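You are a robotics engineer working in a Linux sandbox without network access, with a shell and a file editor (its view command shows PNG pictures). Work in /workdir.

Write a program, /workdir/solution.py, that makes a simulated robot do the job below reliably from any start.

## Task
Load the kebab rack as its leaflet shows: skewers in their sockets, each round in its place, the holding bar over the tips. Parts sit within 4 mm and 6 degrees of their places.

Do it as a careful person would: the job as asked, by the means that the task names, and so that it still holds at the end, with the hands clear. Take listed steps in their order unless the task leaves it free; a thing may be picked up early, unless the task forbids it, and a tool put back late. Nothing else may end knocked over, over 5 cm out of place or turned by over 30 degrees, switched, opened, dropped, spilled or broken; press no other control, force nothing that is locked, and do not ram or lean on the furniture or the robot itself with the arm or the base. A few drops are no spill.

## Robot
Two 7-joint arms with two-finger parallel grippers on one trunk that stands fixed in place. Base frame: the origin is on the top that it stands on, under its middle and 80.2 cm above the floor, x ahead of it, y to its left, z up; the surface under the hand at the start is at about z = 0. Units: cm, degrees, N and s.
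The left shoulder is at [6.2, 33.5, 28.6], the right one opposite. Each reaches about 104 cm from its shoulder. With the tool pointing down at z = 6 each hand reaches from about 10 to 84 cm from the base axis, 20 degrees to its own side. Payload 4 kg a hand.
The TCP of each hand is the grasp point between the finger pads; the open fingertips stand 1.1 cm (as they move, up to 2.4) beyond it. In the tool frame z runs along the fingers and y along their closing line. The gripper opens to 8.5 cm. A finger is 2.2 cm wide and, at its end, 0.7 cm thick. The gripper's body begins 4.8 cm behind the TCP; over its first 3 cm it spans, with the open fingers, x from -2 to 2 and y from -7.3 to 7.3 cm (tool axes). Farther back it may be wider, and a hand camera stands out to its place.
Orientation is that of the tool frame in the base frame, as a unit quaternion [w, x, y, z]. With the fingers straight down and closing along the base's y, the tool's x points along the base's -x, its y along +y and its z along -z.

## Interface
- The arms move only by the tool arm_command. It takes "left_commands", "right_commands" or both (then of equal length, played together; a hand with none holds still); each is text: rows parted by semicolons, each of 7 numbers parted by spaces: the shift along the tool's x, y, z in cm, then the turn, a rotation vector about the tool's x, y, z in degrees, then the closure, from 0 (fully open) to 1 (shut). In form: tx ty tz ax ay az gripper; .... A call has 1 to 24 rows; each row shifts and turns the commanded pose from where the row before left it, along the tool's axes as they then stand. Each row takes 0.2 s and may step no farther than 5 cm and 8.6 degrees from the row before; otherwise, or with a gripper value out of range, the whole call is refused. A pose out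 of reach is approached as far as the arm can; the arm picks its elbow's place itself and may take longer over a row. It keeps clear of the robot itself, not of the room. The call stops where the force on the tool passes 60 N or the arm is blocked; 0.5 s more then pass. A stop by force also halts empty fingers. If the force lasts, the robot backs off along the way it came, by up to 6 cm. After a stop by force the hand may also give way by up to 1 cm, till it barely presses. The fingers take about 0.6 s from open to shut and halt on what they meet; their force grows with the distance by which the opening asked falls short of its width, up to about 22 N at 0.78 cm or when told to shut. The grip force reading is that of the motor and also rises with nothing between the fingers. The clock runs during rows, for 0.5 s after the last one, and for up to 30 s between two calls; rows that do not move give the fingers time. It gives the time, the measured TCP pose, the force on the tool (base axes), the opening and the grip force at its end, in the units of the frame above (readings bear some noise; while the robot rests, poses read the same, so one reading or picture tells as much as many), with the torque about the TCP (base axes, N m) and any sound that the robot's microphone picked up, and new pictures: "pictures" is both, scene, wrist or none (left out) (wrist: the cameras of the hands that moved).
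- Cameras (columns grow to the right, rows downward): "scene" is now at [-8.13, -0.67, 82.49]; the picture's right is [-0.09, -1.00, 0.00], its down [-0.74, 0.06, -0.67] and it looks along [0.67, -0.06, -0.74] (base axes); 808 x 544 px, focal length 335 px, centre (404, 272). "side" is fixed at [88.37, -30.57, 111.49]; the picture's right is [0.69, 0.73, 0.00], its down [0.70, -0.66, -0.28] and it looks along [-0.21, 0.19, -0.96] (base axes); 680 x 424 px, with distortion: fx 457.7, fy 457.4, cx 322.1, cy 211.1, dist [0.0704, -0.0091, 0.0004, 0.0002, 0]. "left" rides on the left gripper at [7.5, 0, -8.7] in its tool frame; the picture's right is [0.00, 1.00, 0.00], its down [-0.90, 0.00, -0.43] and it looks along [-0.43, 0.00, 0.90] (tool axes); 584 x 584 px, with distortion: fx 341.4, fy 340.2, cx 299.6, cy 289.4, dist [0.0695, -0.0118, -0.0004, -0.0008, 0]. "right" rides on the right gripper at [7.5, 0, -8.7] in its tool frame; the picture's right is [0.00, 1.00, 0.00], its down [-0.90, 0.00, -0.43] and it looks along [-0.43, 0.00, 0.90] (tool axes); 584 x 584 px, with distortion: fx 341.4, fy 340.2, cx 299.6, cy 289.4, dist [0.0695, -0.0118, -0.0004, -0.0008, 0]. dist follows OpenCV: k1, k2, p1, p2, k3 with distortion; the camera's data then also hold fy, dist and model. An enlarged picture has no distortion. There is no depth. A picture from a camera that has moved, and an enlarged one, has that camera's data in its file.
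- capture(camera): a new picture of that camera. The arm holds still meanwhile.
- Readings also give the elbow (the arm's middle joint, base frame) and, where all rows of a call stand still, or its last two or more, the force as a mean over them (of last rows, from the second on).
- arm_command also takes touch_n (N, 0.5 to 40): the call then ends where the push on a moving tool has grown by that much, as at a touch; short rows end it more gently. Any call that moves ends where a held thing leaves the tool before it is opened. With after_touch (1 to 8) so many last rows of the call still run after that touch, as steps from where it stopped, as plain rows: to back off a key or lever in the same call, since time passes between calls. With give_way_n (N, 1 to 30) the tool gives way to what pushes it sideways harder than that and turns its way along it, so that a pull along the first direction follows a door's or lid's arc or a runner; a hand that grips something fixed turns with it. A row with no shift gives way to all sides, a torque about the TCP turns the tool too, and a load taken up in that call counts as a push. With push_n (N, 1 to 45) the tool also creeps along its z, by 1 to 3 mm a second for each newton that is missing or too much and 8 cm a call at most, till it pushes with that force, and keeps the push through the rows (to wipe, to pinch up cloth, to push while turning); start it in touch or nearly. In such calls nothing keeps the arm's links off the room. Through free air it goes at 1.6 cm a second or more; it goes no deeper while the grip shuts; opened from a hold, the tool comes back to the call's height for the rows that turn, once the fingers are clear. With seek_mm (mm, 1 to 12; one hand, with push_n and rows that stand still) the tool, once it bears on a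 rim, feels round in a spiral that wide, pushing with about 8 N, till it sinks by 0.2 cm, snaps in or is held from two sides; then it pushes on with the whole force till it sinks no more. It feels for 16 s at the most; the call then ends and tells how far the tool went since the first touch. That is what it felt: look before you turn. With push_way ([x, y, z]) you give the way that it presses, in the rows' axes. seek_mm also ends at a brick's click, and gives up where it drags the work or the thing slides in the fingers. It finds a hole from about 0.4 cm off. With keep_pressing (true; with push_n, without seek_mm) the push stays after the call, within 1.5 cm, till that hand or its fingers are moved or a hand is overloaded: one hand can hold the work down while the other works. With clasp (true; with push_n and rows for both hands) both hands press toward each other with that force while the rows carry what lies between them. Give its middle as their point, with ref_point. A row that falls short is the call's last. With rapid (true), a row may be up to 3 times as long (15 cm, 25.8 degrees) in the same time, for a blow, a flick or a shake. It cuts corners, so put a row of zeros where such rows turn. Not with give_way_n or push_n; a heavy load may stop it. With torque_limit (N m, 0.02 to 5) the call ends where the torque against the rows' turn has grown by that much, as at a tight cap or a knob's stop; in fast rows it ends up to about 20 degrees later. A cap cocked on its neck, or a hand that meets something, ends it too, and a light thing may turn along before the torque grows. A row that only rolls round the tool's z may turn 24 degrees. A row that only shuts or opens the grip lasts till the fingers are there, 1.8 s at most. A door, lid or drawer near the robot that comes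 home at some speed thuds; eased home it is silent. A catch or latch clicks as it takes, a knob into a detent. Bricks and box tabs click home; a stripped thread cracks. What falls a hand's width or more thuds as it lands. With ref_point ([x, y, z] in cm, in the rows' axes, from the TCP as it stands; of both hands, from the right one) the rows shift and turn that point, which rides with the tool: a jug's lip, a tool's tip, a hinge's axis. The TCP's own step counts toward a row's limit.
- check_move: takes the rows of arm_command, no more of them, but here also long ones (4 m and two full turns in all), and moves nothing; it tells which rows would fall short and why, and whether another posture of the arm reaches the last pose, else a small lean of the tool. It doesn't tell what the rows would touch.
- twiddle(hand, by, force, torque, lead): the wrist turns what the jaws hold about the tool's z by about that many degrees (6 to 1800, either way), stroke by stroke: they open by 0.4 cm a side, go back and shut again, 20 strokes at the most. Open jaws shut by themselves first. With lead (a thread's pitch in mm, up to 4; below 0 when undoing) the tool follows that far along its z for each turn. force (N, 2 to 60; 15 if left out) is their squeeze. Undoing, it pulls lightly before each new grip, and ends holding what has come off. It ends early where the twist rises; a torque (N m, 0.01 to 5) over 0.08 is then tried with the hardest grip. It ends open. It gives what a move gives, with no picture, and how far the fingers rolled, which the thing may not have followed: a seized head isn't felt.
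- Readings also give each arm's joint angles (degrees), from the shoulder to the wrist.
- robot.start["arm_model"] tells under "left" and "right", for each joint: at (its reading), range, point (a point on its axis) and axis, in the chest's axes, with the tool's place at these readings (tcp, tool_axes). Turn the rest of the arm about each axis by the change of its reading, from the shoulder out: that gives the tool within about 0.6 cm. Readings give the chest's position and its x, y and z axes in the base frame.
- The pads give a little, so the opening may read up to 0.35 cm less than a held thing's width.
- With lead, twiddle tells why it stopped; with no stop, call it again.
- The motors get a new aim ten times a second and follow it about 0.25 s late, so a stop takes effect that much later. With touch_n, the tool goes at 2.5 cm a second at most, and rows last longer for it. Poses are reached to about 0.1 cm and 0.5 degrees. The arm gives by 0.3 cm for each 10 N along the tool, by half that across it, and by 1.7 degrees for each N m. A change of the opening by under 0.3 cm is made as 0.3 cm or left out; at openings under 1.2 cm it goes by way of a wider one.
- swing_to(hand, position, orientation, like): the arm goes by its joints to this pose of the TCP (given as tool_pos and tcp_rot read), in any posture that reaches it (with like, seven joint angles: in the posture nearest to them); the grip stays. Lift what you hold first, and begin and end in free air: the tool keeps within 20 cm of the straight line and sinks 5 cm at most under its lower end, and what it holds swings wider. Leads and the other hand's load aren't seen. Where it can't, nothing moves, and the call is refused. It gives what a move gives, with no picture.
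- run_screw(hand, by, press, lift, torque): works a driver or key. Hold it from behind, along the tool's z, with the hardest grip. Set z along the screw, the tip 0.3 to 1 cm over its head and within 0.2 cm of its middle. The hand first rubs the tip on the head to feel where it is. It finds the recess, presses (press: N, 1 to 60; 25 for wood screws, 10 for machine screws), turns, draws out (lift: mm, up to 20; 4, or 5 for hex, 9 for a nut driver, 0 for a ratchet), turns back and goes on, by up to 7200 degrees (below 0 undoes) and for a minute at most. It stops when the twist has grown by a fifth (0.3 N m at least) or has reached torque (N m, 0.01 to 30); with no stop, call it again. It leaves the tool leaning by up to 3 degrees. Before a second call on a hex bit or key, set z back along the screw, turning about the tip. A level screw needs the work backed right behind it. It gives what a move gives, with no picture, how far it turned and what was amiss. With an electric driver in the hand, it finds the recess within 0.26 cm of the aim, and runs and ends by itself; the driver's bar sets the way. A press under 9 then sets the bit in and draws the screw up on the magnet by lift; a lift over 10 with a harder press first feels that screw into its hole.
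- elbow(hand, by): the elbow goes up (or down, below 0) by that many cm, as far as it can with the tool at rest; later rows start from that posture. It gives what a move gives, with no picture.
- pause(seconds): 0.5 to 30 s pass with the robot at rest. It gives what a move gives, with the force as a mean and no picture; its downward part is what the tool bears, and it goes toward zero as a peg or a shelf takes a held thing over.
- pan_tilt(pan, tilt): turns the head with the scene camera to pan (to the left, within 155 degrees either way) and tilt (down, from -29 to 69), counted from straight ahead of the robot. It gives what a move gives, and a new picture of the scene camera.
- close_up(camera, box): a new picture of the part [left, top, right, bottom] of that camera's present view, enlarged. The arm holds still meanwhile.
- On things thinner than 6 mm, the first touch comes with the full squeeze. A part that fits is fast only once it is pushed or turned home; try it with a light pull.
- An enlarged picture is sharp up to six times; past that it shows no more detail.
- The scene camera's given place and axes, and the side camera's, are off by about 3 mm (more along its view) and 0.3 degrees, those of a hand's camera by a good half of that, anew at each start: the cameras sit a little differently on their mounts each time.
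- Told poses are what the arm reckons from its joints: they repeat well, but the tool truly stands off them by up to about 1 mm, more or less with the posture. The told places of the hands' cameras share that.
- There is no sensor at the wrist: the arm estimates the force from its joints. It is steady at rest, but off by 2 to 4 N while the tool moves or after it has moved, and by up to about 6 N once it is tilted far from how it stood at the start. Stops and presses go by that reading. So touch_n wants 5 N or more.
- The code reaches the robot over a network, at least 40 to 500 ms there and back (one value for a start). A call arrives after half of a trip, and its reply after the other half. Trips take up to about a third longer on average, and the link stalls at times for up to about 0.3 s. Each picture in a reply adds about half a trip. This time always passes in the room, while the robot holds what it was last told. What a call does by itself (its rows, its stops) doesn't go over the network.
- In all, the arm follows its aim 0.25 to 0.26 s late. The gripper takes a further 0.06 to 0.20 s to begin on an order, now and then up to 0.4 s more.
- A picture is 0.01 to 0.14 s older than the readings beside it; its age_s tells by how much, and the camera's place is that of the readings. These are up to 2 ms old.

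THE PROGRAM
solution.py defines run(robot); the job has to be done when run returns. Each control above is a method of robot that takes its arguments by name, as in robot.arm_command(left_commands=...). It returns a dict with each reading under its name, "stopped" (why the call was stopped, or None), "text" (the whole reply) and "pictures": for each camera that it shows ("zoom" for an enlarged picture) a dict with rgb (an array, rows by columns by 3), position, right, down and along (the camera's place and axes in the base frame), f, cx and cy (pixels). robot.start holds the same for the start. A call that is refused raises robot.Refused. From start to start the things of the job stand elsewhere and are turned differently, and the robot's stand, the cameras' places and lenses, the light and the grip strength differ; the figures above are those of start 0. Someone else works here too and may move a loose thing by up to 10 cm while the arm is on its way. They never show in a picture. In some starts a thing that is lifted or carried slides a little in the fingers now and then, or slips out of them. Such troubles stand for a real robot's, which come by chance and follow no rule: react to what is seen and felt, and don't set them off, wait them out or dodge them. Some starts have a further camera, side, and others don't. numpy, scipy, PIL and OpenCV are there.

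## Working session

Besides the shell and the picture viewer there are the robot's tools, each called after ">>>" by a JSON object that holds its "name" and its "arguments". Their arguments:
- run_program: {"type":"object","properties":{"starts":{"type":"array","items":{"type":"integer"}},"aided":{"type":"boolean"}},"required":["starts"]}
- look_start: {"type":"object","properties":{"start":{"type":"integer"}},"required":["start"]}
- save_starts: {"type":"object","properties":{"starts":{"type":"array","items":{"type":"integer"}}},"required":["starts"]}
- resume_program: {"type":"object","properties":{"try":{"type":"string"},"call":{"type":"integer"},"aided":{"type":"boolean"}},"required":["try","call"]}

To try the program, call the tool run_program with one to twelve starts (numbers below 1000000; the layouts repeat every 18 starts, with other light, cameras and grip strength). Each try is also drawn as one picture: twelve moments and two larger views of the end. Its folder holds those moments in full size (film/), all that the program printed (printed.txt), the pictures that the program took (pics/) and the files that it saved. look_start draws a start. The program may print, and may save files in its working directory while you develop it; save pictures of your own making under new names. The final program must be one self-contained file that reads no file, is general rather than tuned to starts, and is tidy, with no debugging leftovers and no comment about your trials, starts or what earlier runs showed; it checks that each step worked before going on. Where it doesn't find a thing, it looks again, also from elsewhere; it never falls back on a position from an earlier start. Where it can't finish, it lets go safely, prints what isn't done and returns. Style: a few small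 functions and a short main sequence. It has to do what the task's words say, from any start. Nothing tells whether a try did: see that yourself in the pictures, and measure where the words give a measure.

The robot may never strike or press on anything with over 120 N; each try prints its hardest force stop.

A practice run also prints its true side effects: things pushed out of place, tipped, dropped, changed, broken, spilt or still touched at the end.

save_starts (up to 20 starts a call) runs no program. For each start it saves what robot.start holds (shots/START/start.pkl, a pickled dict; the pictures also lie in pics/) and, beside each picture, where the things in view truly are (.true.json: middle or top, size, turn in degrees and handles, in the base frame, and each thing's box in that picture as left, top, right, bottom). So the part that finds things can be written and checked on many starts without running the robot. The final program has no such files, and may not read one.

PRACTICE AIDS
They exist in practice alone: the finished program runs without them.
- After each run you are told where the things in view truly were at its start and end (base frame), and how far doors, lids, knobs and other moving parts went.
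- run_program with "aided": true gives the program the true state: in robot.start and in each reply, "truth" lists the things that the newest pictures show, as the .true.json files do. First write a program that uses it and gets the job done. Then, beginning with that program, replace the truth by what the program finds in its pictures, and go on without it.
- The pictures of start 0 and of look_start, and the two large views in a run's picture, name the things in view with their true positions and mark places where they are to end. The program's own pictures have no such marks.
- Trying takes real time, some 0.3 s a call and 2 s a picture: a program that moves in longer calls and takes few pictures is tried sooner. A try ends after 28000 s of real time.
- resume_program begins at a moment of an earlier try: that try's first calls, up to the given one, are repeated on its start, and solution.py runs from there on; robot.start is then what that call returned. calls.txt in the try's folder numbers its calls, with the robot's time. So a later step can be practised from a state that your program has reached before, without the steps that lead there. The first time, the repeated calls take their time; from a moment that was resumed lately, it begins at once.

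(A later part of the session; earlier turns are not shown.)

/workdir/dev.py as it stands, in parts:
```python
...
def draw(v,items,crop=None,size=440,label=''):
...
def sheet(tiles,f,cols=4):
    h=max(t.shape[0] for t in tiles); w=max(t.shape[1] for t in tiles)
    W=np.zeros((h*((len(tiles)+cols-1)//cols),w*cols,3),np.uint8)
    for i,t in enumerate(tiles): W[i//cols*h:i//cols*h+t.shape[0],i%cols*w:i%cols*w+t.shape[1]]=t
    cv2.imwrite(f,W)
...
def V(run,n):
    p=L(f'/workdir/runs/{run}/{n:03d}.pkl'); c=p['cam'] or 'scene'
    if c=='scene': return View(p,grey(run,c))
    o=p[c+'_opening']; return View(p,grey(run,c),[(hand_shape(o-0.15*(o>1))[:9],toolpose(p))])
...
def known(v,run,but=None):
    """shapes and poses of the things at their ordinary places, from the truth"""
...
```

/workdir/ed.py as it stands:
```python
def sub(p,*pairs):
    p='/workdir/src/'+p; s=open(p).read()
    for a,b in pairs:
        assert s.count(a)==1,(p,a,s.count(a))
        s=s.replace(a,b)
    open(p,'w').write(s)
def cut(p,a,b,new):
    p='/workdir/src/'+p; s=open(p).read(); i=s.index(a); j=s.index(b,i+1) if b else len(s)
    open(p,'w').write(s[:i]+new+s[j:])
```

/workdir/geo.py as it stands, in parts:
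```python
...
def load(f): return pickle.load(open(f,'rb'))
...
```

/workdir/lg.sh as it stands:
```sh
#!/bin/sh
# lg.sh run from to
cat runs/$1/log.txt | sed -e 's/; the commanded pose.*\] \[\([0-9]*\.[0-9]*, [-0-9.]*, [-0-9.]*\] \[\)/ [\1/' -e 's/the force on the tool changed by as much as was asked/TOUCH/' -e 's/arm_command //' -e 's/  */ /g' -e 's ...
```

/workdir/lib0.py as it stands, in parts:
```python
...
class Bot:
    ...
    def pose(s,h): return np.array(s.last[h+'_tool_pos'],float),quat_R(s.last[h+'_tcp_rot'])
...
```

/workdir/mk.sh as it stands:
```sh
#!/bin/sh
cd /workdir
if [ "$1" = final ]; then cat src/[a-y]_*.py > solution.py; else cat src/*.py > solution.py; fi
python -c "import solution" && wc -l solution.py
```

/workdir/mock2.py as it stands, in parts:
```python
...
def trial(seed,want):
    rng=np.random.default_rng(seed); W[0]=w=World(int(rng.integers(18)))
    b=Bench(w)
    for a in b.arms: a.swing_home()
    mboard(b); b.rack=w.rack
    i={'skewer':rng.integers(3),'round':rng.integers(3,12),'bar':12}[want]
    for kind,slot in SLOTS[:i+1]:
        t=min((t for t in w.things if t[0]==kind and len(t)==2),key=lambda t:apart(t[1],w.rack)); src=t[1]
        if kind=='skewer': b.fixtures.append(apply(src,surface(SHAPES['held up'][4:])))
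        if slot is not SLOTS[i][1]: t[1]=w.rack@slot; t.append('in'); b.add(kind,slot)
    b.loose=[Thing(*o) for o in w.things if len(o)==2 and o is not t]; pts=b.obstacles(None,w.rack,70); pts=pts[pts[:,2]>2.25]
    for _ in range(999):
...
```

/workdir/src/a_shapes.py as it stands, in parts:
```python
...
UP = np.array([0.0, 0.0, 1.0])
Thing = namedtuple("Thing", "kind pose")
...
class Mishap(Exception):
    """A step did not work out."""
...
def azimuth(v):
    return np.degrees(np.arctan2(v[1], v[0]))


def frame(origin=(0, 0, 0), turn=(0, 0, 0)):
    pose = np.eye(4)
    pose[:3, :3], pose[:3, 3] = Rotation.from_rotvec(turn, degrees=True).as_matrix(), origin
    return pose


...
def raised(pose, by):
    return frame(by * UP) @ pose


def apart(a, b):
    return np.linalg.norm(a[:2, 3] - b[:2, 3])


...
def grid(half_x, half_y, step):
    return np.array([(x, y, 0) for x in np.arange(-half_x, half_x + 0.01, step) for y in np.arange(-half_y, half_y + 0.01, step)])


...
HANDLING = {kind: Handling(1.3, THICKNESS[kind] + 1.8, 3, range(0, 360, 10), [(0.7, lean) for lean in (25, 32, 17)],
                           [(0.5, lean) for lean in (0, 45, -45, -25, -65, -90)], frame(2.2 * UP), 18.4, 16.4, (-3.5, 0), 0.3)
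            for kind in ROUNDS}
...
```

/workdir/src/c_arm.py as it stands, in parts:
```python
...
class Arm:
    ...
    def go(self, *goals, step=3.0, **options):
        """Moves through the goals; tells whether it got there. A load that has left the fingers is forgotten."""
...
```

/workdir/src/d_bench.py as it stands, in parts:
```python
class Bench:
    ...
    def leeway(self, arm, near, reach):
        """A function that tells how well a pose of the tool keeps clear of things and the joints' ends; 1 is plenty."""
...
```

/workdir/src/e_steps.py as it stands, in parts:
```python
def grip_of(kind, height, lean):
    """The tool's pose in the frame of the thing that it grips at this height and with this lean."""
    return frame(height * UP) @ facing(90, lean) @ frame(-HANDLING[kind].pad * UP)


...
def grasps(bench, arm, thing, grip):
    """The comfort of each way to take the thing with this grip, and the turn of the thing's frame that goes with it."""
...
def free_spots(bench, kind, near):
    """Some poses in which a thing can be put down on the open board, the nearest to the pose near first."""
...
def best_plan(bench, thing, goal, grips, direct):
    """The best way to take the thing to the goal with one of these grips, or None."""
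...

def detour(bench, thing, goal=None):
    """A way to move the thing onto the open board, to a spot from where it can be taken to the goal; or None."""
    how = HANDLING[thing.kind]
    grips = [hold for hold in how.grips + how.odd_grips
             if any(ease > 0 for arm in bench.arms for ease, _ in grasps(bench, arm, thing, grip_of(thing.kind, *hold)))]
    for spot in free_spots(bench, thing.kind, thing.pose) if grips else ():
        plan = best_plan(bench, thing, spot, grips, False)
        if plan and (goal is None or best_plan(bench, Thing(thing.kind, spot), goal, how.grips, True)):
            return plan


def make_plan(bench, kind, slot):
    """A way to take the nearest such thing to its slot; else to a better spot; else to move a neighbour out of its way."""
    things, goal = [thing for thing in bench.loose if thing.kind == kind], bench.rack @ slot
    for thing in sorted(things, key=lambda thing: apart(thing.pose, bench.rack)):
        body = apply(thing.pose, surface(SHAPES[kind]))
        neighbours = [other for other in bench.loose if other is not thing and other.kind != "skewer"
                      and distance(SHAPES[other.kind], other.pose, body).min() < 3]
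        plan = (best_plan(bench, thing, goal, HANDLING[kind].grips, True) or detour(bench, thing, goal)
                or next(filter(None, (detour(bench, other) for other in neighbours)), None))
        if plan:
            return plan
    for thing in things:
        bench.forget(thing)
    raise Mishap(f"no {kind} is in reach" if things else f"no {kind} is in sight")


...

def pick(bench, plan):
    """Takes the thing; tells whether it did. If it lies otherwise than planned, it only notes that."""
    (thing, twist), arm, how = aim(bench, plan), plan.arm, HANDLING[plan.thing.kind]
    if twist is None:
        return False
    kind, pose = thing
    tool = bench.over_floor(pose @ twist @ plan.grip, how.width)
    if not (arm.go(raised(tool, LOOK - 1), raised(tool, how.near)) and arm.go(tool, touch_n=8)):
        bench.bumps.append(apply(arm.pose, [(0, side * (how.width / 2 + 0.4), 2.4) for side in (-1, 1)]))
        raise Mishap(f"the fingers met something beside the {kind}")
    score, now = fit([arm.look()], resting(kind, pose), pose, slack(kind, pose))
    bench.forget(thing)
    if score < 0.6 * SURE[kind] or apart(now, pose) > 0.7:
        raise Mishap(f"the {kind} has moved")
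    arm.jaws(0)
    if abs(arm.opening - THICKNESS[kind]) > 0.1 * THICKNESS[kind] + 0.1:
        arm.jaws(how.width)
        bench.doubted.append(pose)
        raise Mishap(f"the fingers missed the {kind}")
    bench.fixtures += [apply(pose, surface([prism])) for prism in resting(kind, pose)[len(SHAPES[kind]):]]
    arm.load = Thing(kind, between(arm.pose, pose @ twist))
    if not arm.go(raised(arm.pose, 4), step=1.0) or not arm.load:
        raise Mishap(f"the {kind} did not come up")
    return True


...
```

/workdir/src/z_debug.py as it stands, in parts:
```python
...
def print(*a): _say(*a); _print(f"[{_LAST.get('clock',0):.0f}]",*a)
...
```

```bash
cd /workdir && python - <<'E'
from ed import *
cut('e_steps.py','def detour(','def make_plan(','''def detour(bench, thing, goal=None):
    """A way to move the thing onto the open board, to a spot from where it can well be taken to the goal; or None."""
    how, options = HANDLING[thing.kind], [(0, None)]
    grips = [hold for hold in how.grips + how.odd_grips
             if any(ease > 0 for arm in bench.arms for ease, _ in grasps(bench, arm, thing, grip_of(thing.kind, *hold)))]
    for spot in free_spots(bench, thing.kind, thing.pose) if grips else ():
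        plan = best_plan(bench, thing, spot, grips, False)
        onward = plan and (plan if goal is None else best_plan(bench, Thing(thing.kind, spot), goal, how.grips, True))
        if onward:
            options.append((plan.comfort + onward.comfort, plan))
            if onward.comfort > 0.7 and len(options) > 4:
                break
    return max(options, key=first)[1]


''')
sub('e_steps.py',('''    if not arm.go(raised(arm.pose, 4), step=1.0) or not arm.load:
        raise Mishap(f"the {kind} did not come up")
    return True
''','''    lift(bench, arm, free=pose[2, 2] < 0.9 or kind != "skewer")
    return True
'''),
('''def pick(bench, plan):''','''def lift(bench, arm, free):
    """Draws the load straight up; one that is free to move aside is first drawn out from under what overhangs it."""
    kind, margin = arm.load.kind, bench.leeway(arm, arm.pose, 0)
    starts = [frame(shift + 0.2 * UP) @ arm.pose for shift in grid(1.5 * free, 1.5 * free, 0.75)]
    start = max(starts, key=lambda tool: min(0.15, *(margin(raised(tool, by)) for by in range(5))) - apart(tool, arm.pose) / 100)
    if not arm.go(start, raised(start, 4), step=1.0) or not arm.load:
        raise Mishap(f"the {kind} did not come up")


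def pick(bench, plan):'''))
E
sed -i 's/swing_home/go_home/' mock2.py; cat mock.py | head -70; cat mock2.py
```

```text
"""kinematic mock: real planner and sequencing, perfect vision"""
import dev,sys
from dev import *
class World:
    class Refused(Exception): pass
    def __init__(s,n):
        s.start=pickle.load(open(f'shots/{n}/start.pkl','rb')); T={}
        for f in glob.glob(f'shots/{n}/pics/*.true.json')+glob.glob(f'shots/{100+(n-100)%18}/pics/*.true.json'):
            for t in json.load(open(f))['things']:
                if 'centre' in t: T[t['name'],tuple(np.round(t['centre'][:2]))]=t
        s.things=[]; s.calls=0; s.rows=0
        for (name,_),t in T.items():
            k=next((k for k in ['rack','bar','skewer',*ROUNDS] if k in name),None); c=t['centre']
            if k=='rack': s.rack=outward(frame((*c[:2],0),(t['yaw']-90)*UP))
            elif k: s.things.append([k,frame((*c[:2],{'skewer':3.6,'bar':2.6}.get(k,2.2)),(t['yaw']-90)*UP)])
        s.pose={h:toolpose(s.start,h) for h in('left','right')}; s.open={h:8.5 for h in s.pose}; s.held={h:None for h in s.pose}
    def reply(s,**k):
        s.calls+=1; r=dict(stopped=None,**k)
        for h,p in s.pose.items(): r[h+'_tool_pos']=p[:3,3]; r[h+'_tcp_rot']=np.roll(Rotation.from_matrix(p[:3,:3]).as_quat(),1); r[h+'_opening']=s.open[h]
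        return r
    def swing_to(s,hand,position,orientation,like):
        s.pose[hand]=toolpose({'x_tool_pos':position,'x_tcp_rot':orientation},'x'); return s.reply()
    def arm_command(s,**k):
        key=[q for q in k if q.endswith('commands')][0]; h=key[:-9]
        for row in k[key].split(';'):
            v=np.array(row.split(),float); assert np.linalg.norm(v[:3])<=5 and np.linalg.norm(v[3:6])<=8.6,row; s.rows+=1
            s.pose[h]=s.pose[h]@frame(v[:3],v[3:6]); w=8.5*(1-v[6])
            if s.held[h]:
                t,rel=s.held[h]; t[1]=s.pose[h]@rel
                if w>0.1: s.held[h]=None; s.settle(t)
            if w<0.1 and not s.held[h]:
                t=min(s.things,key=lambda t:distance(SHAPES[t[0]],t[1],apply(s.pose[h],(0,0,1.3))[None])[0]); s.held[h]=(t,between(s.pose[h],t[1]))
            s.open[h]=THICKNESS[s.held[h][0][0]] if s.held[h] else w
        return s.reply()
    def settle(s,t):
        for k,slot in SLOTS:
            g=s.rack@slot
            if k==t[0] and apart(g,t[1])<0.4 and -0.3<t[1][2,3]-g[2,3]<6.5 and not any(np.allclose(o[1],g) for o in s.things): t[1]=g; t.append('in'); return
        t[1]=raised(t[1],HANDLING[t[0]].lying[2,3]-t[1][2,3])
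    def capture(s,camera): return {'pictures':{camera:None}}
    def close_up(s,camera,box): return {'pictures':{'zoom':None}}
W=[None]
class MV:
    def __init__(s,*a): s.hiding=[]
    def shows(s,p,h): return np.ones(len(p),bool)
    def discount(s,*a): pass
    def box(s,p): return [0,0,1,1]
def align(p,ref,kind):
    if kind=='bar': return max((p@frame(turn=(0,f,0))@spin(a) for a in(0,180) for f in (0,180)),key=lambda q:np.trace(q[:3,:3].T@ref[:3,:3]))
    return max((p@frame(turn=(0,f,0))@spin(a) for a in range(0,360,2) for f in((0,) if kind=='skewer' else(0,180))),key=lambda q:np.trace(q[:3,:3].T@ref[:3,:3]))
def mfit(views,shape,pose,*a,**k):
    kind=next((k for k,v in SHAPES.items() if v is shape),'rack').replace('held up','skewer')
    if shape is HOLE or kind=='rack': return 0.6,pose
    t=min((t for t in W[0].things if t[0]==kind),key=lambda t:np.linalg.norm((t[1]-pose)[:3,3]))
    return (0.6,align(t[1],pose,kind)) if np.linalg.norm((t[1]-pose)[:3,3])<3 else (0,pose)
def mspot(views,kind,poses,places): return [(0.6,W[0].rack)] if kind=='rack' else [(0.6,t[1]) for t in W[0].things if t[0]==kind and len(t)==2]
def mboard(b):
    b.board=W[0].rack@frame((0.5,0,0)); b.half=np.array([18.5,45]); note_clutter(b,RealView(W[0].start['pictures']['scene'],white(W[0],'scene')))
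RealView=View
dev.View=MV; dev.fit=mfit; dev.spot=mspot; dev.find_board=mboard; dev.match=lambda v,k,p:mfit(v,SHAPES[k],p)
dev.locate=lambda v,k,poses,near,reach: mfit(v,SHAPES[k],frame(near*(1-UP))@poses[0])
if __name__=='__main__':
    for n in map(int,sys.argv[1:]):
        W[0]=w=World(n); t=time.time(); dev.run(w); print(n,sum(len(t)==3 for t in w.things),'of',len(w.things),'calls',w.calls,'rows',w.rows,f'{time.time()-t:.0f}s',flush=True)
"""random dropped poses: does the planner get them into the slot?"""
from mock import *
import io,contextlib
def trial(seed,want):
    rng=np.random.default_rng(seed); W[0]=w=World(int(rng.integers(18)))
    b=Bench(w)
    for a in b.arms: a.go_home()
    mboard(b); b.rack=w.rack
    i={'skewer':rng.integers(3),'round':rng.integers(3,12),'bar':12}[want]
    for kind,slot in SLOTS[:i+1]:
        t=min((t for t in w.things if t[0]==kind and len(t)==2),key=lambda t:apart(t[1],w.rack)); src=t[1]
        if kind=='skewer': b.fixtures.append(apply(src,surface(SHAPES['held up'][4:])))
        if slot is not SLOTS[i][1]: t[1]=w.rack@slot; t.append('in'); b.add(kind,slot)
    b.loose=[Thing(*o) for o in w.things if len(o)==2 and o is not t]; pts=b.obstacles(None,w.rack,70); pts=pts[pts[:,2]>2.25]
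    for _ in range(999):
        f=rng.uniform(0.2,1); c=(1-f)*src[:3,3]+f*(w.rack@slot)[:3,3]+rng.normal(0,3,3); c[2]=0
        if kind=='skewer': p=frame(c+2.4*UP)@spin(rng.uniform(0,360))@frame(turn=(96.7,0,0))
        elif kind=='bar': p=frame(c+1.4*UP)@spin(azimuth(w.rack[:3,0])+rng.normal(0,15))
        else: p=frame(c+2.2*UP) if rng.random()<0.55 else frame(c+(1+ROUNDS[kind][0])*UP)@spin(rng.uniform(0,360))@frame(turn=(90,0,0))
        body=apply(p,surface(SHAPES[kind])); fl=b.floor(body)
        if fl.min()<1: continue
        p=raised(p,{1:0,1.4:0.4}[fl.max()] if fl.min()==fl.max() else (1.2 if kind!='skewer' else 0.7))
        if distance(SHAPES[kind],p,pts).min()>0.02: break
    t[1]=p; b.loose.append(Thing(kind,p)); b.last_stop=c; b.wanted[kind]=1; keep=[o for o in w.things if o[0]==kind and len(o)==2 and o is not t]
    for o in keep: o[0]='x'+kind
    b.fixtures+=[apply(o.pose,surface(resting(*o))) for o in b.loose[:-1] if o.kind==kind]; b.loose=[o for o in b.loose[:-1] if o.kind!=kind]+b.loose[-1:]
    w.things=[o for o in w.things if o[0][0]!='x']
    plans=[]; mp=dev.make_plan
    def spy(*a):
        if len(plans)>4: raise KeyboardInterrupt
        plans.append(None); q=mp(*a); plans[-1]=f"{q.thing.kind[:3]}{'>' if q.direct else 'v'}{tilt(q.grip):.0f}"; return q
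    dev.make_plan=spy; out=io.StringIO(); t0=time.time()
    try:
        with contextlib.redirect_stdout(out): dev.fill(b,kind,slot)
    except (Mishap,KeyboardInterrupt): pass
    dev.make_plan=mp; rel=between(w.rack,p)
    print(seed,'OK ' if len(t)==3 else 'BAD',kind,'slot',i,rel[:3,3].round(1),f't{tilt(p):.0f} az{azimuth(rel[:3,2] if tilt(p)>5 else rel[:3,0]):.0f}',plans,f'{time.time()-t0:.0f}s',set(out.getvalue().replace('Trying again: ','').split('\n')[:-1]) or '',flush=True)
for seed in eval(sys.argv[2]): trial(seed,sys.argv[1])
```

```bash
cd /workdir && sed -i "s/.replace('held up','skewer')/.replace('held up','skewer').replace('fallen','skewer')/" mock.py src/z_debug.py && export OMP_NUM_THREADS=1 OPENBLAS_NUM_THREADS=1; (python mock.py 0 13 > v/o1 2>&1 &  python mock.py 5 1 > v/o2 2>&1; wait); cat v/o1 v/o2; ./mk.sh
```

```text
The rack is loaded.
0 13 of 13 calls 201 rows 1329 78s
The rack is loaded.
13 13 of 13 calls 181 rows 1161 69s
The rack is loaded.
5 13 of 13 calls 212 rows 1457 77s
The rack is loaded.
1 13 of 13 calls 196 rows 1319 71s
start35 42 1 55s *0.28 [-0.41 -0.41  0.6 ] dt-14 0.20[62. 36.]
1120 solution.py
```

>>> {"name": "run_program", "arguments": {"starts": [160,161,162,163,164,165,166,167], "aided": true}}

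```text
start 160: the program ran to its end; ended at 684 s after 301 calls; force stops 0; side effects: none; picture: runs/025_start160/film.png
truly, at the start (base frame, cm): steel skewer middle [62.5, 21.0, 7.8], turned 90.0 degrees; steel skewer middle [62.5, 28.0, 7.8], turned 90.0 degrees; steel skewer middle [62.5, 35.0, 7.8], turned 90.0 degrees; corn round middle [41.6, -44.5, 2.2], turned 140.0 degrees; onion round middle [52.9, -24.5, 2.2], turned -94.0 degrees; zucchini round middle [37.5, -18.0, 2.2], turned 87.0 degrees; sausage round middle [61.2, -24.1, 2.2], turned 17.0 degrees; corn round middle [38.3, 1.2, 2.2], turned -55.0 degrees; sausage round middle [37.9, -10.6, 2.2], turned 33.0 degrees; zucchini round middle [40.4, -31.2, 2.2], turned -50.0 degrees; sausage round middle [64.3, -34.2, 2.2], turned 174.0 degrees; onion round middle [67.6, -47.9, 1.9], turned 139.0 degrees; holding bar middle [47.5, 28.0, 2.6], turned 90.0 degrees; kebab rack middle [53.5, -2.0, 7.6], turned 90.0 degrees; blue prep board middle [54.0, -2.0, 1.7], turned 90.0 degrees; kebab leaflet middle [19.4, -3.3, 13.3], turned 90.0 degrees
truly, at the end (base frame, cm): steel skewer middle [53.5, -9.0, 8.4], turned 52.0 degrees; steel skewer middle [53.5, -2.0, 8.4], turned 51.0 degrees; steel skewer middle [53.5, 5.0, 8.4], turned 72.0 degrees; corn round middle [53.5, -2.0, 8.0], turned 175.0 degrees; onion round middle [53.4, -2.1, 5.6], turned -55.0 degrees; zucchini round middle [53.5, 5.0, 5.6], turned 120.0 degrees; sausage round middle [53.6, 5.0, 8.0], turned 48.0 degrees; corn round middle [53.4, -9.0, 5.6], turned -90.0 degrees; sausage round middle [53.5, -9.0, 8.0], turned 52.0 degrees; zucchini round middle [53.5, -9.1, 10.4], turned -40.0 degrees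; sausage round middle [53.5, -2.0, 10.4], turned -160.0 degrees; onion round middle [53.5, 5.0, 10.4], turned -43.0 degrees; holding bar middle [53.5, -2.0, 13.0], turned 90.0 degrees; tea towel middle [20.2, -42.9, 2.3], its own corners [[30.9, -43.9, 0.3], [24.6, -33.6, 0.4], [24.6, -40.0, 6.1], [7.4, -58.4, 0.8]], 23% lying open
[684] The rack is loaded.

start 161: the program ran to its end; ended at 801 s after 355 calls; force stops 0; side effects: none; picture: runs/025_start161/film.png
truly, at the start (base frame, cm): steel skewer middle [67.5, 16.0, 7.8], turned 90.0 degrees; steel skewer middle [67.5, 23.0, 7.8], turned 90.0 degrees; steel skewer middle [67.5, 30.0, 7.8], turned 90.0 degrees; corn round middle [42.7, -15.3, 2.2], turned -25.0 degrees; onion round middle [59.8, -37.8, 2.2], turned 21.0 degrees; zucchini round middle [59.9, -28.4, 2.2], turned -6.0 degrees; sausage round middle [68.1, -27.7, 2.2], turned 13.0 degrees; corn round middle [72.4, -35.2, 2.2], turned -91.0 degrees; sausage round middle [69.0, -15.1, 2.2], turned -47.0 degrees; zucchini round middle [53.0, -26.8, 2.2], turned 125.0 degrees; sausage round middle [45.1, -31.7, 2.2], turned -12.0 degrees; onion round middle [44.0, -24.4, 2.2], turned 178.0 degrees; holding bar middle [52.5, 23.0, 2.6], turned 90.0 degrees; kebab leaflet middle [26.0, -3.1, 13.3], turned 92.0 degrees; kebab rack middle [58.5, -7.0, 7.6], turned 90.0 degrees; blue prep board middle [59.0, -7.0, 1.7], turned 90.0 degrees
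truly, at the end (base frame, cm): steel skewer middle [58.5, -14.0, 8.4], turned 20.0 degrees; steel skewer middle [58.5, -7.0, 8.4], turned -8.0 degrees; steel skewer middle [58.5, 0.0, 8.4], turned -32.0 degrees; corn round middle [58.5, -14.0, 5.6], turned 1.0 degrees; onion round middle [58.5, -0.1, 10.4], turned 53.0 degrees; zucchini round middle [58.5, -14.1, 10.4], turned 7.0 degrees; sausage round middle [58.5, -0.1, 8.0], turned 54.0 degrees; corn round middle [58.5, -7.0, 8.0], turned 55.0 degrees; sausage round middle [58.5, -14.0, 8.0], turned 72.0 degrees; zucchini round middle [58.5, -0.1, 5.6], turned 108.0 degrees; sausage round middle [58.5, -6.9, 10.4], turned 13.0 degrees; onion round middle [58.5, -7.0, 5.6], turned -146.0 degrees; holding bar middle [58.6, -7.0, 13.8], turned -89.0 degrees; tea towel middle [25.2, -47.9, 2.3], its own corners [[35.9, -48.9, 0.3], [29.6, -38.6, 0.4], [29.6, -45.0, 6.1], [12.4, -63.4, 0.8]], 23% lying open
[576] Trying again: the bar does not sit in its place.
[691] Trying again: no bar is in sight.
[786] SKIP bar
[801] The rack is loaded.

start 162: the program ran to its end; ended at 607 s after 289 calls; force stops 0; side effects: none; picture: runs/025_start162/film.png
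truly, at the start (base frame, cm): steel skewer middle [67.5, 16.0, 7.8], turned 90.0 degrees; steel skewer middle [67.5, 23.0, 7.8], turned 90.0 degrees; steel skewer middle [67.5, 30.0, 7.8], turned 90.0 degrees; corn round middle [75.7, -26.5, 2.2], turned -61.0 degrees; onion round middle [43.0, -30.4, 2.2], turned 38.0 degrees; zucchini round middle [73.3, -52.9, 1.9], turned -155.0 degrees; sausage round middle [59.2, -29.6, 2.2], turned 109.0 degrees; corn round middle [46.6, -21.4, 2.2], turned -177.0 degrees; sausage round middle [46.9, -10.1, 2.2], turned 56.0 degrees; zucchini round middle [48.3, -41.8, 2.2], turned 82.0 degrees; sausage round middle [64.3, -45.6, 2.2], turned 89.0 degrees; onion round middle [74.6, -15.5, 2.2], turned -74.0 degrees; holding bar middle [52.5, 23.0, 2.6], turned 90.0 degrees; kebab leaflet middle [27.0, -11.6, 13.3], turned 93.0 degrees; kebab rack middle [58.5, -7.0, 7.6], turned 90.0 degrees; blue prep board middle [59.0, -7.0, 1.7], turned 90.0 degrees
truly, at the end (base frame, cm): steel skewer middle [58.5, -14.0, 8.4], turned 98.0 degrees; steel skewer middle [58.5, -7.0, 8.4], turned -7.0 degrees; steel skewer middle [58.5, 0.0, 8.4], turned -98.0 degrees; corn round middle [58.5, -7.0, 8.0], turned 82.0 degrees; onion round middle [58.5, 0.0, 10.4], turned 19.0 degrees; zucchini round middle [58.5, -14.1, 10.4], turned -3.0 degrees; sausage round middle [58.5, 0.0, 8.0], turned 128.0 degrees; corn round middle [58.5, -14.1, 5.6], turned 177.0 degrees; sausage round middle [58.6, -14.0, 8.0], turned -54.0 degrees; zucchini round middle [58.5, 0.0, 5.6], turned 151.0 degrees; sausage round middle [58.5, -7.0, 10.4], turned 117.0 degrees; onion round middle [58.4, -7.0, 5.6], turned 74.0 degrees; holding bar middle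 [58.6, -7.0, 13.0], turned -90.0 degrees; tea towel middle [25.2, -47.9, 2.3], its own corners [[35.9, -48.9, 0.3], [29.6, -38.6, 0.4], [29.6, -45.0, 6.1], [12.4, -63.4, 0.8]], 23% lying open
[607] The rack is loaded.

start 163: the program ran to its end; ended at 675 s after 291 calls; force stops 0; side effects: none; picture: runs/025_start163/film.png
truly, at the start (base frame, cm): steel skewer middle [62.5, 21.0, 7.8], turned 90.0 degrees; steel skewer middle [62.5, 28.0, 7.8], turned 90.0 degrees; steel skewer middle [62.5, 35.0, 7.8], turned 90.0 degrees; corn round middle [56.0, -22.8, 2.2], turned 61.0 degrees; onion round middle [65.3, -30.5, 2.2], turned -109.0 degrees; zucchini round middle [37.7, -26.3, 2.2], turned 26.0 degrees; sausage round middle [64.3, -45.0, 2.2], turned -1.0 degrees; corn round middle [42.4, -18.4, 2.2], turned 78.0 degrees; sausage round middle [43.6, -10.9, 2.2], turned -6.0 degrees; zucchini round middle [65.5, -10.4, 2.2], turned -178.0 degrees; sausage round middle [56.4, -47.9, 1.9], turned 106.0 degrees; onion round middle [70.6, -38.4, 2.2], turned -15.0 degrees; holding bar middle [47.5, 28.0, 2.6], turned 90.0 degrees; kebab leaflet middle [19.9, 0.8, 13.3], turned 100.0 degrees; kebab rack middle [53.5, -2.0, 7.6], turned 90.0 degrees; blue prep board middle [54.0, -2.0, 1.7], turned 90.0 degrees
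truly, at the end (base frame, cm): steel skewer middle [53.5, -9.0, 8.4], turned 52.0 degrees; steel skewer middle [53.5, -2.0, 8.4], turned -160.0 degrees; steel skewer middle [53.5, 5.0, 8.4], turned -60.0 degrees; corn round middle [53.4, -2.0, 8.0], turned 91.0 degrees; onion round middle [53.5, -2.1, 5.6], turned 71.0 degrees; zucchini round middle [53.5, -8.9, 10.4], turned 66.0 degrees; sausage round middle [53.6, 4.9, 8.0], turned 51.0 degrees; corn round middle [53.4, -8.9, 5.6], turned 88.0 degrees; sausage round middle [53.5, -8.9, 8.0], turned -116.0 degrees; zucchini round middle [53.5, 5.0, 5.6], turned -33.0 degrees; sausage round middle [53.4, -2.1, 10.4], turned -82.0 degrees; onion round middle [53.5, 5.0, 10.4], turned 26.0 degrees; holding bar middle [53.5, -1.9, 13.0], turned 90.0 degrees; tea towel middle [20.2, -42.9, 2.3], its own corners [[30.9, -43.9, 0.3], [24.6, -33.6, 0.4], [24.6, -40.0, 6.1], [7.4, -58.4, 0.8]], 23% lying open
[675] The rack is loaded.

start 164: the program ran to its end; ended at 804 s after 364 calls; force stops 0; side effects: kebab bar is still touched; picture: runs/025_start164/film.png
truly, at the start (base frame, cm): steel skewer middle [62.5, 21.0, 7.8], turned 90.0 degrees; steel skewer middle [62.5, 28.0, 7.8], turned 90.0 degrees; steel skewer middle [62.5, 35.0, 7.8], turned 90.0 degrees; corn round middle [39.8, -35.2, 2.2], turned 53.0 degrees; onion round middle [66.6, -27.6, 2.2], turned 135.0 degrees; zucchini round middle [50.4, -34.2, 2.2], turned -72.0 degrees; sausage round middle [63.0, -43.6, 2.2], turned -143.0 degrees; corn round middle [41.6, 4.3, 2.2], turned -4.0 degrees; sausage round middle [38.6, -18.5, 2.2], turned 127.0 degrees; zucchini round middle [66.0, 5.1, 2.2], turned 149.0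 degrees; sausage round middle [68.1, -19.9, 2.2], turned 34.0 degrees; onion round middle [56.2, -48.0, 1.9], turned 74.0 degrees; holding bar middle [47.5, 28.0, 2.6], turned 90.0 degrees; kebab rack middle [53.5, -2.0, 7.6], turned 90.0 degrees; kebab leaflet middle [20.5, 3.2, 13.3], turned 91.0 degrees; blue prep board middle [54.0, -2.0, 1.7], turned 90.0 degrees
truly, at the end (base frame, cm): steel skewer middle [55.2, -17.2, 8.4], turned 15.0 degrees; steel skewer middle [55.7, -10.2, 8.4], turned 48.0 degrees; steel skewer middle [56.2, -3.2, 8.4], turned 65.0 degrees; corn round middle [55.7, -10.2, 8.0], turned 66.0 degrees; onion round middle [55.7, -10.1, 5.6], turned 177.0 degrees; zucchini round middle [55.2, -17.1, 10.4], turned 91.0 degrees; sausage round middle [55.7, -10.2, 10.4], turned -101.0 degrees; corn round middle [55.3, -17.2, 5.6], turned 94.0 degrees; sausage round middle [55.3, -17.2, 8.0], turned 160.0 degrees; zucchini round middle [56.2, -3.3, 5.6], turned 48.0 degrees; sausage round middle [56.2, -3.2, 8.0], turned 88.0 degrees; onion round middle [56.1, -3.2, 10.4], turned -55.0 degrees; holding bar middle [40.4, 45.8, 36.9], turned 150.0 degrees; tea towel middle [20.2, -42.9, 2.3], its own corners [[30.9, -43.9, 0.3], [24.6, -33.6, 0.4], [24.6, -40.0, 6.1], [7.4, -58.4, 0.8]], 23% lying open
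[600] Trying again: the rack is not where it was.
[620] Trying again: the bar has left the fingers.
[733] Trying again: the rack is not where it was.
[756] Trying again: the hand did not get there.
[762] Trying again: the hand did not get there.
[768] Trying again: the hand did not get there.
[773] Trying again: the hand did not get there.
[778] Trying again: the hand did not get there.
[783] Trying again: the hand did not get there.
[788] Trying again: the hand did not get there.
[793] Trying again: the hand did not get there.
[799] Trying again: the hand did not get there.
[799] Stopped, as the bar could not be placed. Not placed: bar

start 165: the program ran to its end; ended at 635 s after 293 calls; force stops 0; side effects: none; picture: runs/025_start165/film.png
truly, at the start (base frame, cm): steel skewer middle [62.5, 21.0, 7.8], turned 90.0 degrees; steel skewer middle [62.5, 28.0, 7.8], turned 90.0 degrees; steel skewer middle [62.5, 35.0, 7.8], turned 90.0 degrees; corn round middle [42.5, -20.1, 2.2], turned 18.0 degrees; onion round middle [70.7, -44.6, 2.2], turned -108.0 degrees; zucchini round middle [44.2, -45.2, 2.2], turned 32.0 degrees; sausage round middle [63.8, -29.9, 2.2], turned -21.0 degrees; corn round middle [40.9, -7.0, 2.2], turned -118.0 degrees; sausage round middle [62.2, -45.0, 2.2], turned -112.0 degrees; zucchini round middle [40.5, -38.8, 2.2], turned -97.0 degrees; sausage round middle [51.8, -35.9, 2.2], turned -66.0 degrees; onion round middle [70.6, -20.5, 2.2], turned -91.0 degrees; holding bar middle [47.5, 28.0, 2.6], turned 90.0 degrees; kebab rack middle [53.5, -2.0, 7.6], turned 90.0 degrees; blue prep board middle [54.0, -2.0, 1.7], turned 90.0 degrees; kebab leaflet middle [21.0, -5.3, 13.3], turned 82.0 degrees
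truly, at the end (base frame, cm): steel skewer middle [53.5, -9.0, 8.4], turned 39.0 degrees; steel skewer middle [53.5, -2.0, 8.4], turned -68.0 degrees; steel skewer middle [53.5, 5.0, 8.4], turned 71.0 degrees; corn round middle [53.5, -2.0, 8.0], turned 30.0 degrees; onion round middle [53.6, 4.9, 10.4], turned -57.0 degrees; zucchini round middle [53.5, -9.0, 10.4], turned 60.0 degrees; sausage round middle [53.5, -9.0, 8.0], turned 127.0 degrees; corn round middle [53.6, -9.0, 5.6], turned -114.0 degrees; sausage round middle [53.5, -2.0, 10.4], turned -71.0 degrees; zucchini round middle [53.6, 4.9, 5.6], turned -92.0 degrees; sausage round middle [53.5, 5.0, 8.0], turned 113.0 degrees; onion round middle [53.5, -2.0, 5.6], turned -50.0 degrees; holding bar middle [53.6, -2.1, 13.0], turned 90.0 degrees; tea towel middle [20.2, -42.9, 2.3], its own corners [[30.9, -43.9, 0.3], [24.6, -33.6, 0.4], [24.6, -40.0, 6.1], [7.4, -58.4, 0.8]], 23% lying open
[635] The rack is loaded.

start 166: the program ran to its end; ended at 710 s after 338 calls; force stops 0; side effects: none; picture: runs/025_start166/film.png
truly, at the start (base frame, cm): steel skewer middle [62.5, 21.0, 7.8], turned 90.0 degrees; steel skewer middle [62.5, 28.0, 7.8], turned 90.0 degrees; steel skewer middle [62.5, 35.0, 7.8], turned 90.0 degrees; corn round middle [43.3, -16.7, 2.2], turned -175.0 degrees; onion round middle [68.2, -19.7, 2.2], turned -38.0 degrees; zucchini round middle [49.5, -30.1, 2.2], turned 167.0 degrees; sausage round middle [67.6, -38.4, 2.2], turned -53.0 degrees; corn round middle [67.7, -29.9, 2.2], turned 131.0 degrees; sausage round middle [41.9, -6.1, 2.2], turned -150.0 degrees; zucchini round middle [57.8, -36.7, 2.2], turned 44.0 degrees; sausage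 round middle [50.4, -43.6, 2.2], turned -148.0 degrees; onion round middle [40.7, -38.8, 2.2], turned 77.0 degrees; holding bar middle [47.5, 28.0, 2.6], turned 90.0 degrees; kebab rack middle [53.5, -2.0, 7.6], turned 90.0 degrees; blue prep board middle [54.0, -2.0, 1.7], turned 90.0 degrees; kebab leaflet middle [19.8, -1.2, 13.3], turned 79.0 degrees
truly, at the end (base frame, cm): steel skewer middle [53.5, -9.0, 8.4], turned 20.0 degrees; steel skewer middle [53.5, -2.0, 8.4], turned -61.0 degrees; steel skewer middle [53.5, 5.0, 8.4], turned -61.0 degrees; corn round middle [53.6, -9.0, 5.6], turned 69.0 degrees; onion round middle [53.5, -2.0, 5.6], turned 1.0 degrees; zucchini round middle [53.5, 5.0, 5.6], turned -27.0 degrees; sausage round middle [53.5, 5.0, 8.0], turned 108.0 degrees; corn round middle [53.6, -2.1, 8.0], turned -61.0 degrees; sausage round middle [53.5, -9.0, 8.0], turned -136.0 degrees; zucchini round middle [53.6, -9.0, 10.4], turned 77.0 degrees; sausage round middle [53.5, -2.0, 10.4], turned 41.0 degrees; onion round middle [53.6, 5.1, 10.4], turned 103.0 degrees; holding bar middle [53.5, -2.0, 13.0], turned 90.0 degrees; tea towel middle [20.2, -42.9, 2.3], its own corners [[30.9, -43.9, 0.3], [24.6, -33.6, 0.4], [24.6, -40.0, 6.1], [7.4, -58.4, 0.8]], 23% lying open
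[380] Trying again: the corn has left the fingers.
[406] Trying again: the corn has moved.
[594] Trying again: the onion has left the fingers.
[710] The rack is loaded.

start 167: the program ran to its end; ended at 641 s after 308 calls; force stops 0; side effects: none; picture: runs/025_start167/film.png
truly, at the start (base frame, cm): steel skewer middle [67.5, 36.0, 7.8], turned 90.0 degrees; steel skewer middle [67.5, 43.0, 7.8], turned 90.0 degrees; steel skewer middle [67.5, 50.0, 7.8], turned 90.0 degrees; corn round middle [43.1, -26.4, 2.2], turned -114.0 degrees; onion round middle [66.7, -31.7, 2.2], turned 161.0 degrees; zucchini round middle [48.0, 3.1, 2.2], turned -169.0 degrees; sausage round middle [62.1, -6.9, 2.2], turned -31.0 degrees; corn round middle [44.8, 15.4, 2.2], turned 159.0 degrees; sausage round middle [75.7, -1.0, 2.2], turned 140.0 degrees; zucchini round middle [75.3, -14.7, 2.2], turned -86.0 degrees; sausage round middle [43.4, -19.3, 2.2], turned -4.0 degrees; onion round middle [70.3, 15.0, 2.2], turned -135.0 degrees; holding bar middle [52.5, 43.0, 2.6], turned 90.0 degrees; kebab leaflet middle [27.9, 8.7, 13.3], turned 90.0 degrees; tea towel middle [25.2, -27.9, 2.3], its own corners [[35.9, -28.9, 0.3], [29.6, -18.6, 0.4], [29.6, -25.0, 6.1], [12.4, -43.4, 0.8]], 23% lying open; kebab rack middle [58.5, 13.0, 7.6], turned 90.0 degrees
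truly, at the end (base frame, cm): steel skewer middle [58.5, 6.0, 8.4], turned 32.0 degrees; steel skewer middle [58.5, 13.0, 8.4], turned -60.0 degrees; steel skewer middle [58.5, 20.0, 8.4], turned 23.0 degrees; corn round middle [58.5, 12.9, 8.0], turned -175.0 degrees; onion round middle [58.5, 20.0, 10.4], turned -36.0 degrees; zucchini round middle [58.5, 19.9, 5.6], turned -71.0 degrees; sausage round middle [58.6, 5.9, 8.0], turned -28.0 degrees; corn round middle [58.5, 6.0, 5.6], turned 124.0 degrees; sausage round middle [58.5, 20.0, 8.0], turned 159.0 degrees; zucchini round middle [58.5, 6.0, 10.4], turned 45.0 degrees; sausage round middle [58.5, 13.0, 10.4], turned 65.0 degrees; onion round middle [58.5, 13.1, 5.6], turned 114.0 degrees; holding bar middle [58.5, 12.9, 13.0], turned 90.0 degrees; tea towel middle [25.2, -27.9, 2.3], its own corners [[35.9, -28.9, 0.3], [29.6, -18.6, 0.4], [29.6, -25.0, 6.1], [12.4, -43.4, 0.8]], 23% lying open
[557] Trying again: the hand did not get there.
[641] The rack is loaded.
```

```bash
cd /workdir; sh lg.sh 025_start161 500 600 | cut -c1-170 | tail -22; echo; sh lg.sh 025_start164 560 765 | cut -c1-200 | head -50
```

```text
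[509|245] locate #75 2s onion 0.34 [59.68 -37.77 2.3 ] tilt 0 err [-0.12 0.03 0.1 ] truetilt 0
[514|248] fit #76 onion 0.59 moved [0.06 0.03 0.06] tilt 0.0 err [-0.06 0.05 0.16] truetilt 0
[522|253] fit #78 onion 0.64 moved [-0.04 0.09 -0.15] tilt 0.2 err [-0.05 -0.02 -0.01] truetilt 0
[522|253] fit #78 onion 0.64 moved [-0.04 0.09 -0.15] tilt 0.2 err [-0.05 -0.02 -0.01] truetilt 0
[522|253] fit #78 hole 0.52 moved [0. -0.02 -0. ] tilt 0.2 
[522|253] fit #78 rack 0.31 moved [0.12 -0.13 -0.13] tilt 0.0 err [-0.05 -0.02 0.03] truetilt 0 yawerr -0.1
[522|253] fit #78 mates 0.37 moved [0.01 -0.06 -0. ] tilt 0.0 
[531|257] lower True off [-0.06 -0.04 0.11] F [-0.3, -2.2, 0.2] open 4.03 J [11. 46. -16. 79. -16. 48. 78.]
[534|260] fit #79 onion 0.60 moved [0. -0.01 0.44] tilt 0.0 err [-0.03 0.07 0.47] truetilt 0
[534|260] DONE onion
[534|260] PLAN 1s bar [52.53 23.43 2.48] left lean 0 h 270 t 0 -> 90 [0. 0. 13.] drop 0.0 
[548|267] locate #81 4s bar 0.47 [52.36 23.17 2.52] tilt 1 err [-0.14 0.17 -0.08] truetilt 0 yawerr 0.1
[556|270] fit #82 bar 0.74 moved [0.03 -0.06 0.01] tilt 0.8 err [-0.11 0.11 -0.07] truetilt 0 yawerr 0.1
[566|275] fit #83 bar 0.80 moved [-0.04 -0.01 -0.04] tilt 0.2 err [0.01 -0.23 -0.11] truetilt 1 yawerr 0.4
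[566|275] fit #83 bar 0.80 moved [-0.04 -0.01 -0.04] tilt 0.5 err [0.01 -0.23 -0.11] truetilt 1 yawerr 0.4
[566|275] fit #83 rack 0.20 moved [0.1 -0.17 -0.41] tilt 0.0 err [0.05 -0.19 -0.38] truetilt 0 yawerr 0.5
[566|275] fit #83 mates 0.11 moved [0.04 -0.04 0. ] tilt 0.0 
[574|279] ! left stopped in row 4 (left hand): TOUCH [58.59, -7.14, 15.25] [-1.7, 2.9, 2.5] open 2.59 [45. 58. 25. 44. -21. 82. -119.]
[574|279] lower True off [0.01 0.01 1.02] F [-1.7, 2.9, 2.5] open 2.59 J [45. 58. 25. 44. -21. 82. -119.]
[576|282] fit #84 bar 0.64 moved [0.07 0.01 0.97] tilt 3.3 err [0.02 -0.18 -0.21] truetilt 5 yawerr -0.2
[576|282] Trying again: the bar does not sit in its place.
[591|289] fit #86 bar 0.10 moved [0.28 0.22 0.04] tilt 1.5 err [0.18 0.16 -1.03] truetilt 5 yawerr -1.2

[560|265] ! right stopped in row 6 (right hand): TOUCH [53.64, 4.55, 18.83] [0.0, -0.4, 1.2] open 4.25 [16. 42. -19. 75. -14. 57. 78.]
[567|269] lower True off [0.14 0.34 0.17] F [3.1, -1.3, 2.5] open 4.25 J [16. 47. -19. 79. -14. 49. 80.]
[570|272] fit #83 onion 0.62 moved [-0.06 0.05 0.49] tilt 0.0 err [-0.02 0.2 0.81] truetilt 0
[570|272] DONE onion
[570|272] PLAN 1s bar [48.17 28.2 1.59] left lean 0 h -89 t 2 -> -90 [-0. 0. 13.] drop 0.0 
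[584|279] locate #85 4s bar 0.43 [47.29 27.84 2.67] tilt 3 err [-0.21 -0.16 0.07] truetilt 0 yawerr -0.1
[591|282] fit #86 bar 0.72 moved [-0.02 -0.02 0.03] tilt 1.5 err [-0.23 -0.18 0.1 ] truetilt 0 yawerr -0.1
[600|286] fit #87 bar 0.68 moved [0.26 -0.03 0.02] tilt 0.4 err [-0.21 -0.14 0.05] truetilt 2 yawerr 0.1
[600|286] fit #87 bar 0.69 moved [0.26 -0.03 0.02] tilt 1.4 err [-0.22 -0.14 0.05] truetilt 2 yawerr 0.1
[600|286] fit #87 rack 0.10 moved [-0.1 0.04 0.39] tilt 0.0 err [-0.15 0.28 0.71] truetilt 0 yawerr 0.1
[600|286] Trying again: the rack is not where it was.
[620|290] ! left stopped in row 10 (left hand): the held thing left the tool [46.99, 28.08, 25.4] [-1.0, 1.7, -0.3] open 0.0 [4. 18. -4. 95. 2. 68. -11.]
[620|290] Trying again: the bar has left the fingers.
[633|298] spot #89 rack 9s
[633|298] spot #89 bar 11s 0.51[41. 31.6]t4*
[659|302] spot #91 rack 32s 0.18[53. -1.6]t0
[693|306] locate #93 0s rack 0.16 [54.05 -1.72 0.16] tilt 0 err [1.05 0.08 0.16] truetilt 0 yawerr -3.3
[693|306] survey 54s 1 of 1
[693|306] PLAN 1s bar [41.03 31.58 1.91] left lean 0 h -2 t 4 -> 269 [0. 0. 13.] drop 0.0 
[708|313] locate #95 4s bar 0.36 [40.93 31.09 1.51] tilt 1 err [0.13 -0.21 0.11] truetilt 0 yawerr 0.0
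[715|316] fit #96 bar 0.69 moved [-0.01 -0.03 0.01] tilt 0.9 err [0.17 -0.22 0.12] truetilt 0 yawerr 0.0
[733|322] fit #97 bar 0.72 moved [0.25 -0.04 -0.08] tilt 0.5 err [-0.3 -0.2 0.13] truetilt 2 yawerr -0.5
[733|322] fit #97 bar 0.72 moved [0.25 -0.04 -0.08] tilt 0.7 err [-0.3 -0.2 0.13] truetilt 2 yawerr -0.5
[733|322] fit #97 rack 0.05 moved [-0.2 0.21 0.34] tilt 0.0 err [0.85 0.3 0.5 ] truetilt 0 yawerr -3.4
[733|322] Trying again: the rack is not where it was.
[756|328] Trying again: the hand did not get there.
[762|332] Trying again: the hand did not get there.
```

```bash
cd /workdir && cat > t27.py <<'E'
from dev import *
tiles=[]
for run,n in [('025_start161',83),('025_start161',84),('025_start164',87),('025_start164',93),('025_start164',97),('025_start160',0)]:
    if n==0:
        n=max(int(f[-7:-4]) for f in glob.glob(f'runs/{run}/[0-9]*.pkl'))-1
    v=V(run,n); kn,rack,ld=known(v,run)
    print(run,n,rack[:3,3],azimuth(rack[:3,0]).round(1))
    tiles.append(draw(v,[(ld,rack)],crop=(0,0,584,584),size=584,label=f'{run} {n}'))
sheet(tiles,'v/a.png',3)
E
python t27.py
```

```text
025_start161 83 [58.5 -7.   0. ] 0.0
025_start161 84 [58.5 -7.   0. ] 0.0
025_start164 87 [53.5 -2.   0. ] 0.0
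025_start164 93 [53.  -1.8  0. ] 2.0
025_start164 97 [53.  -1.8  0. ] 2.0
025_start160 83 [53.5 -2.   0. ] 0.0
```

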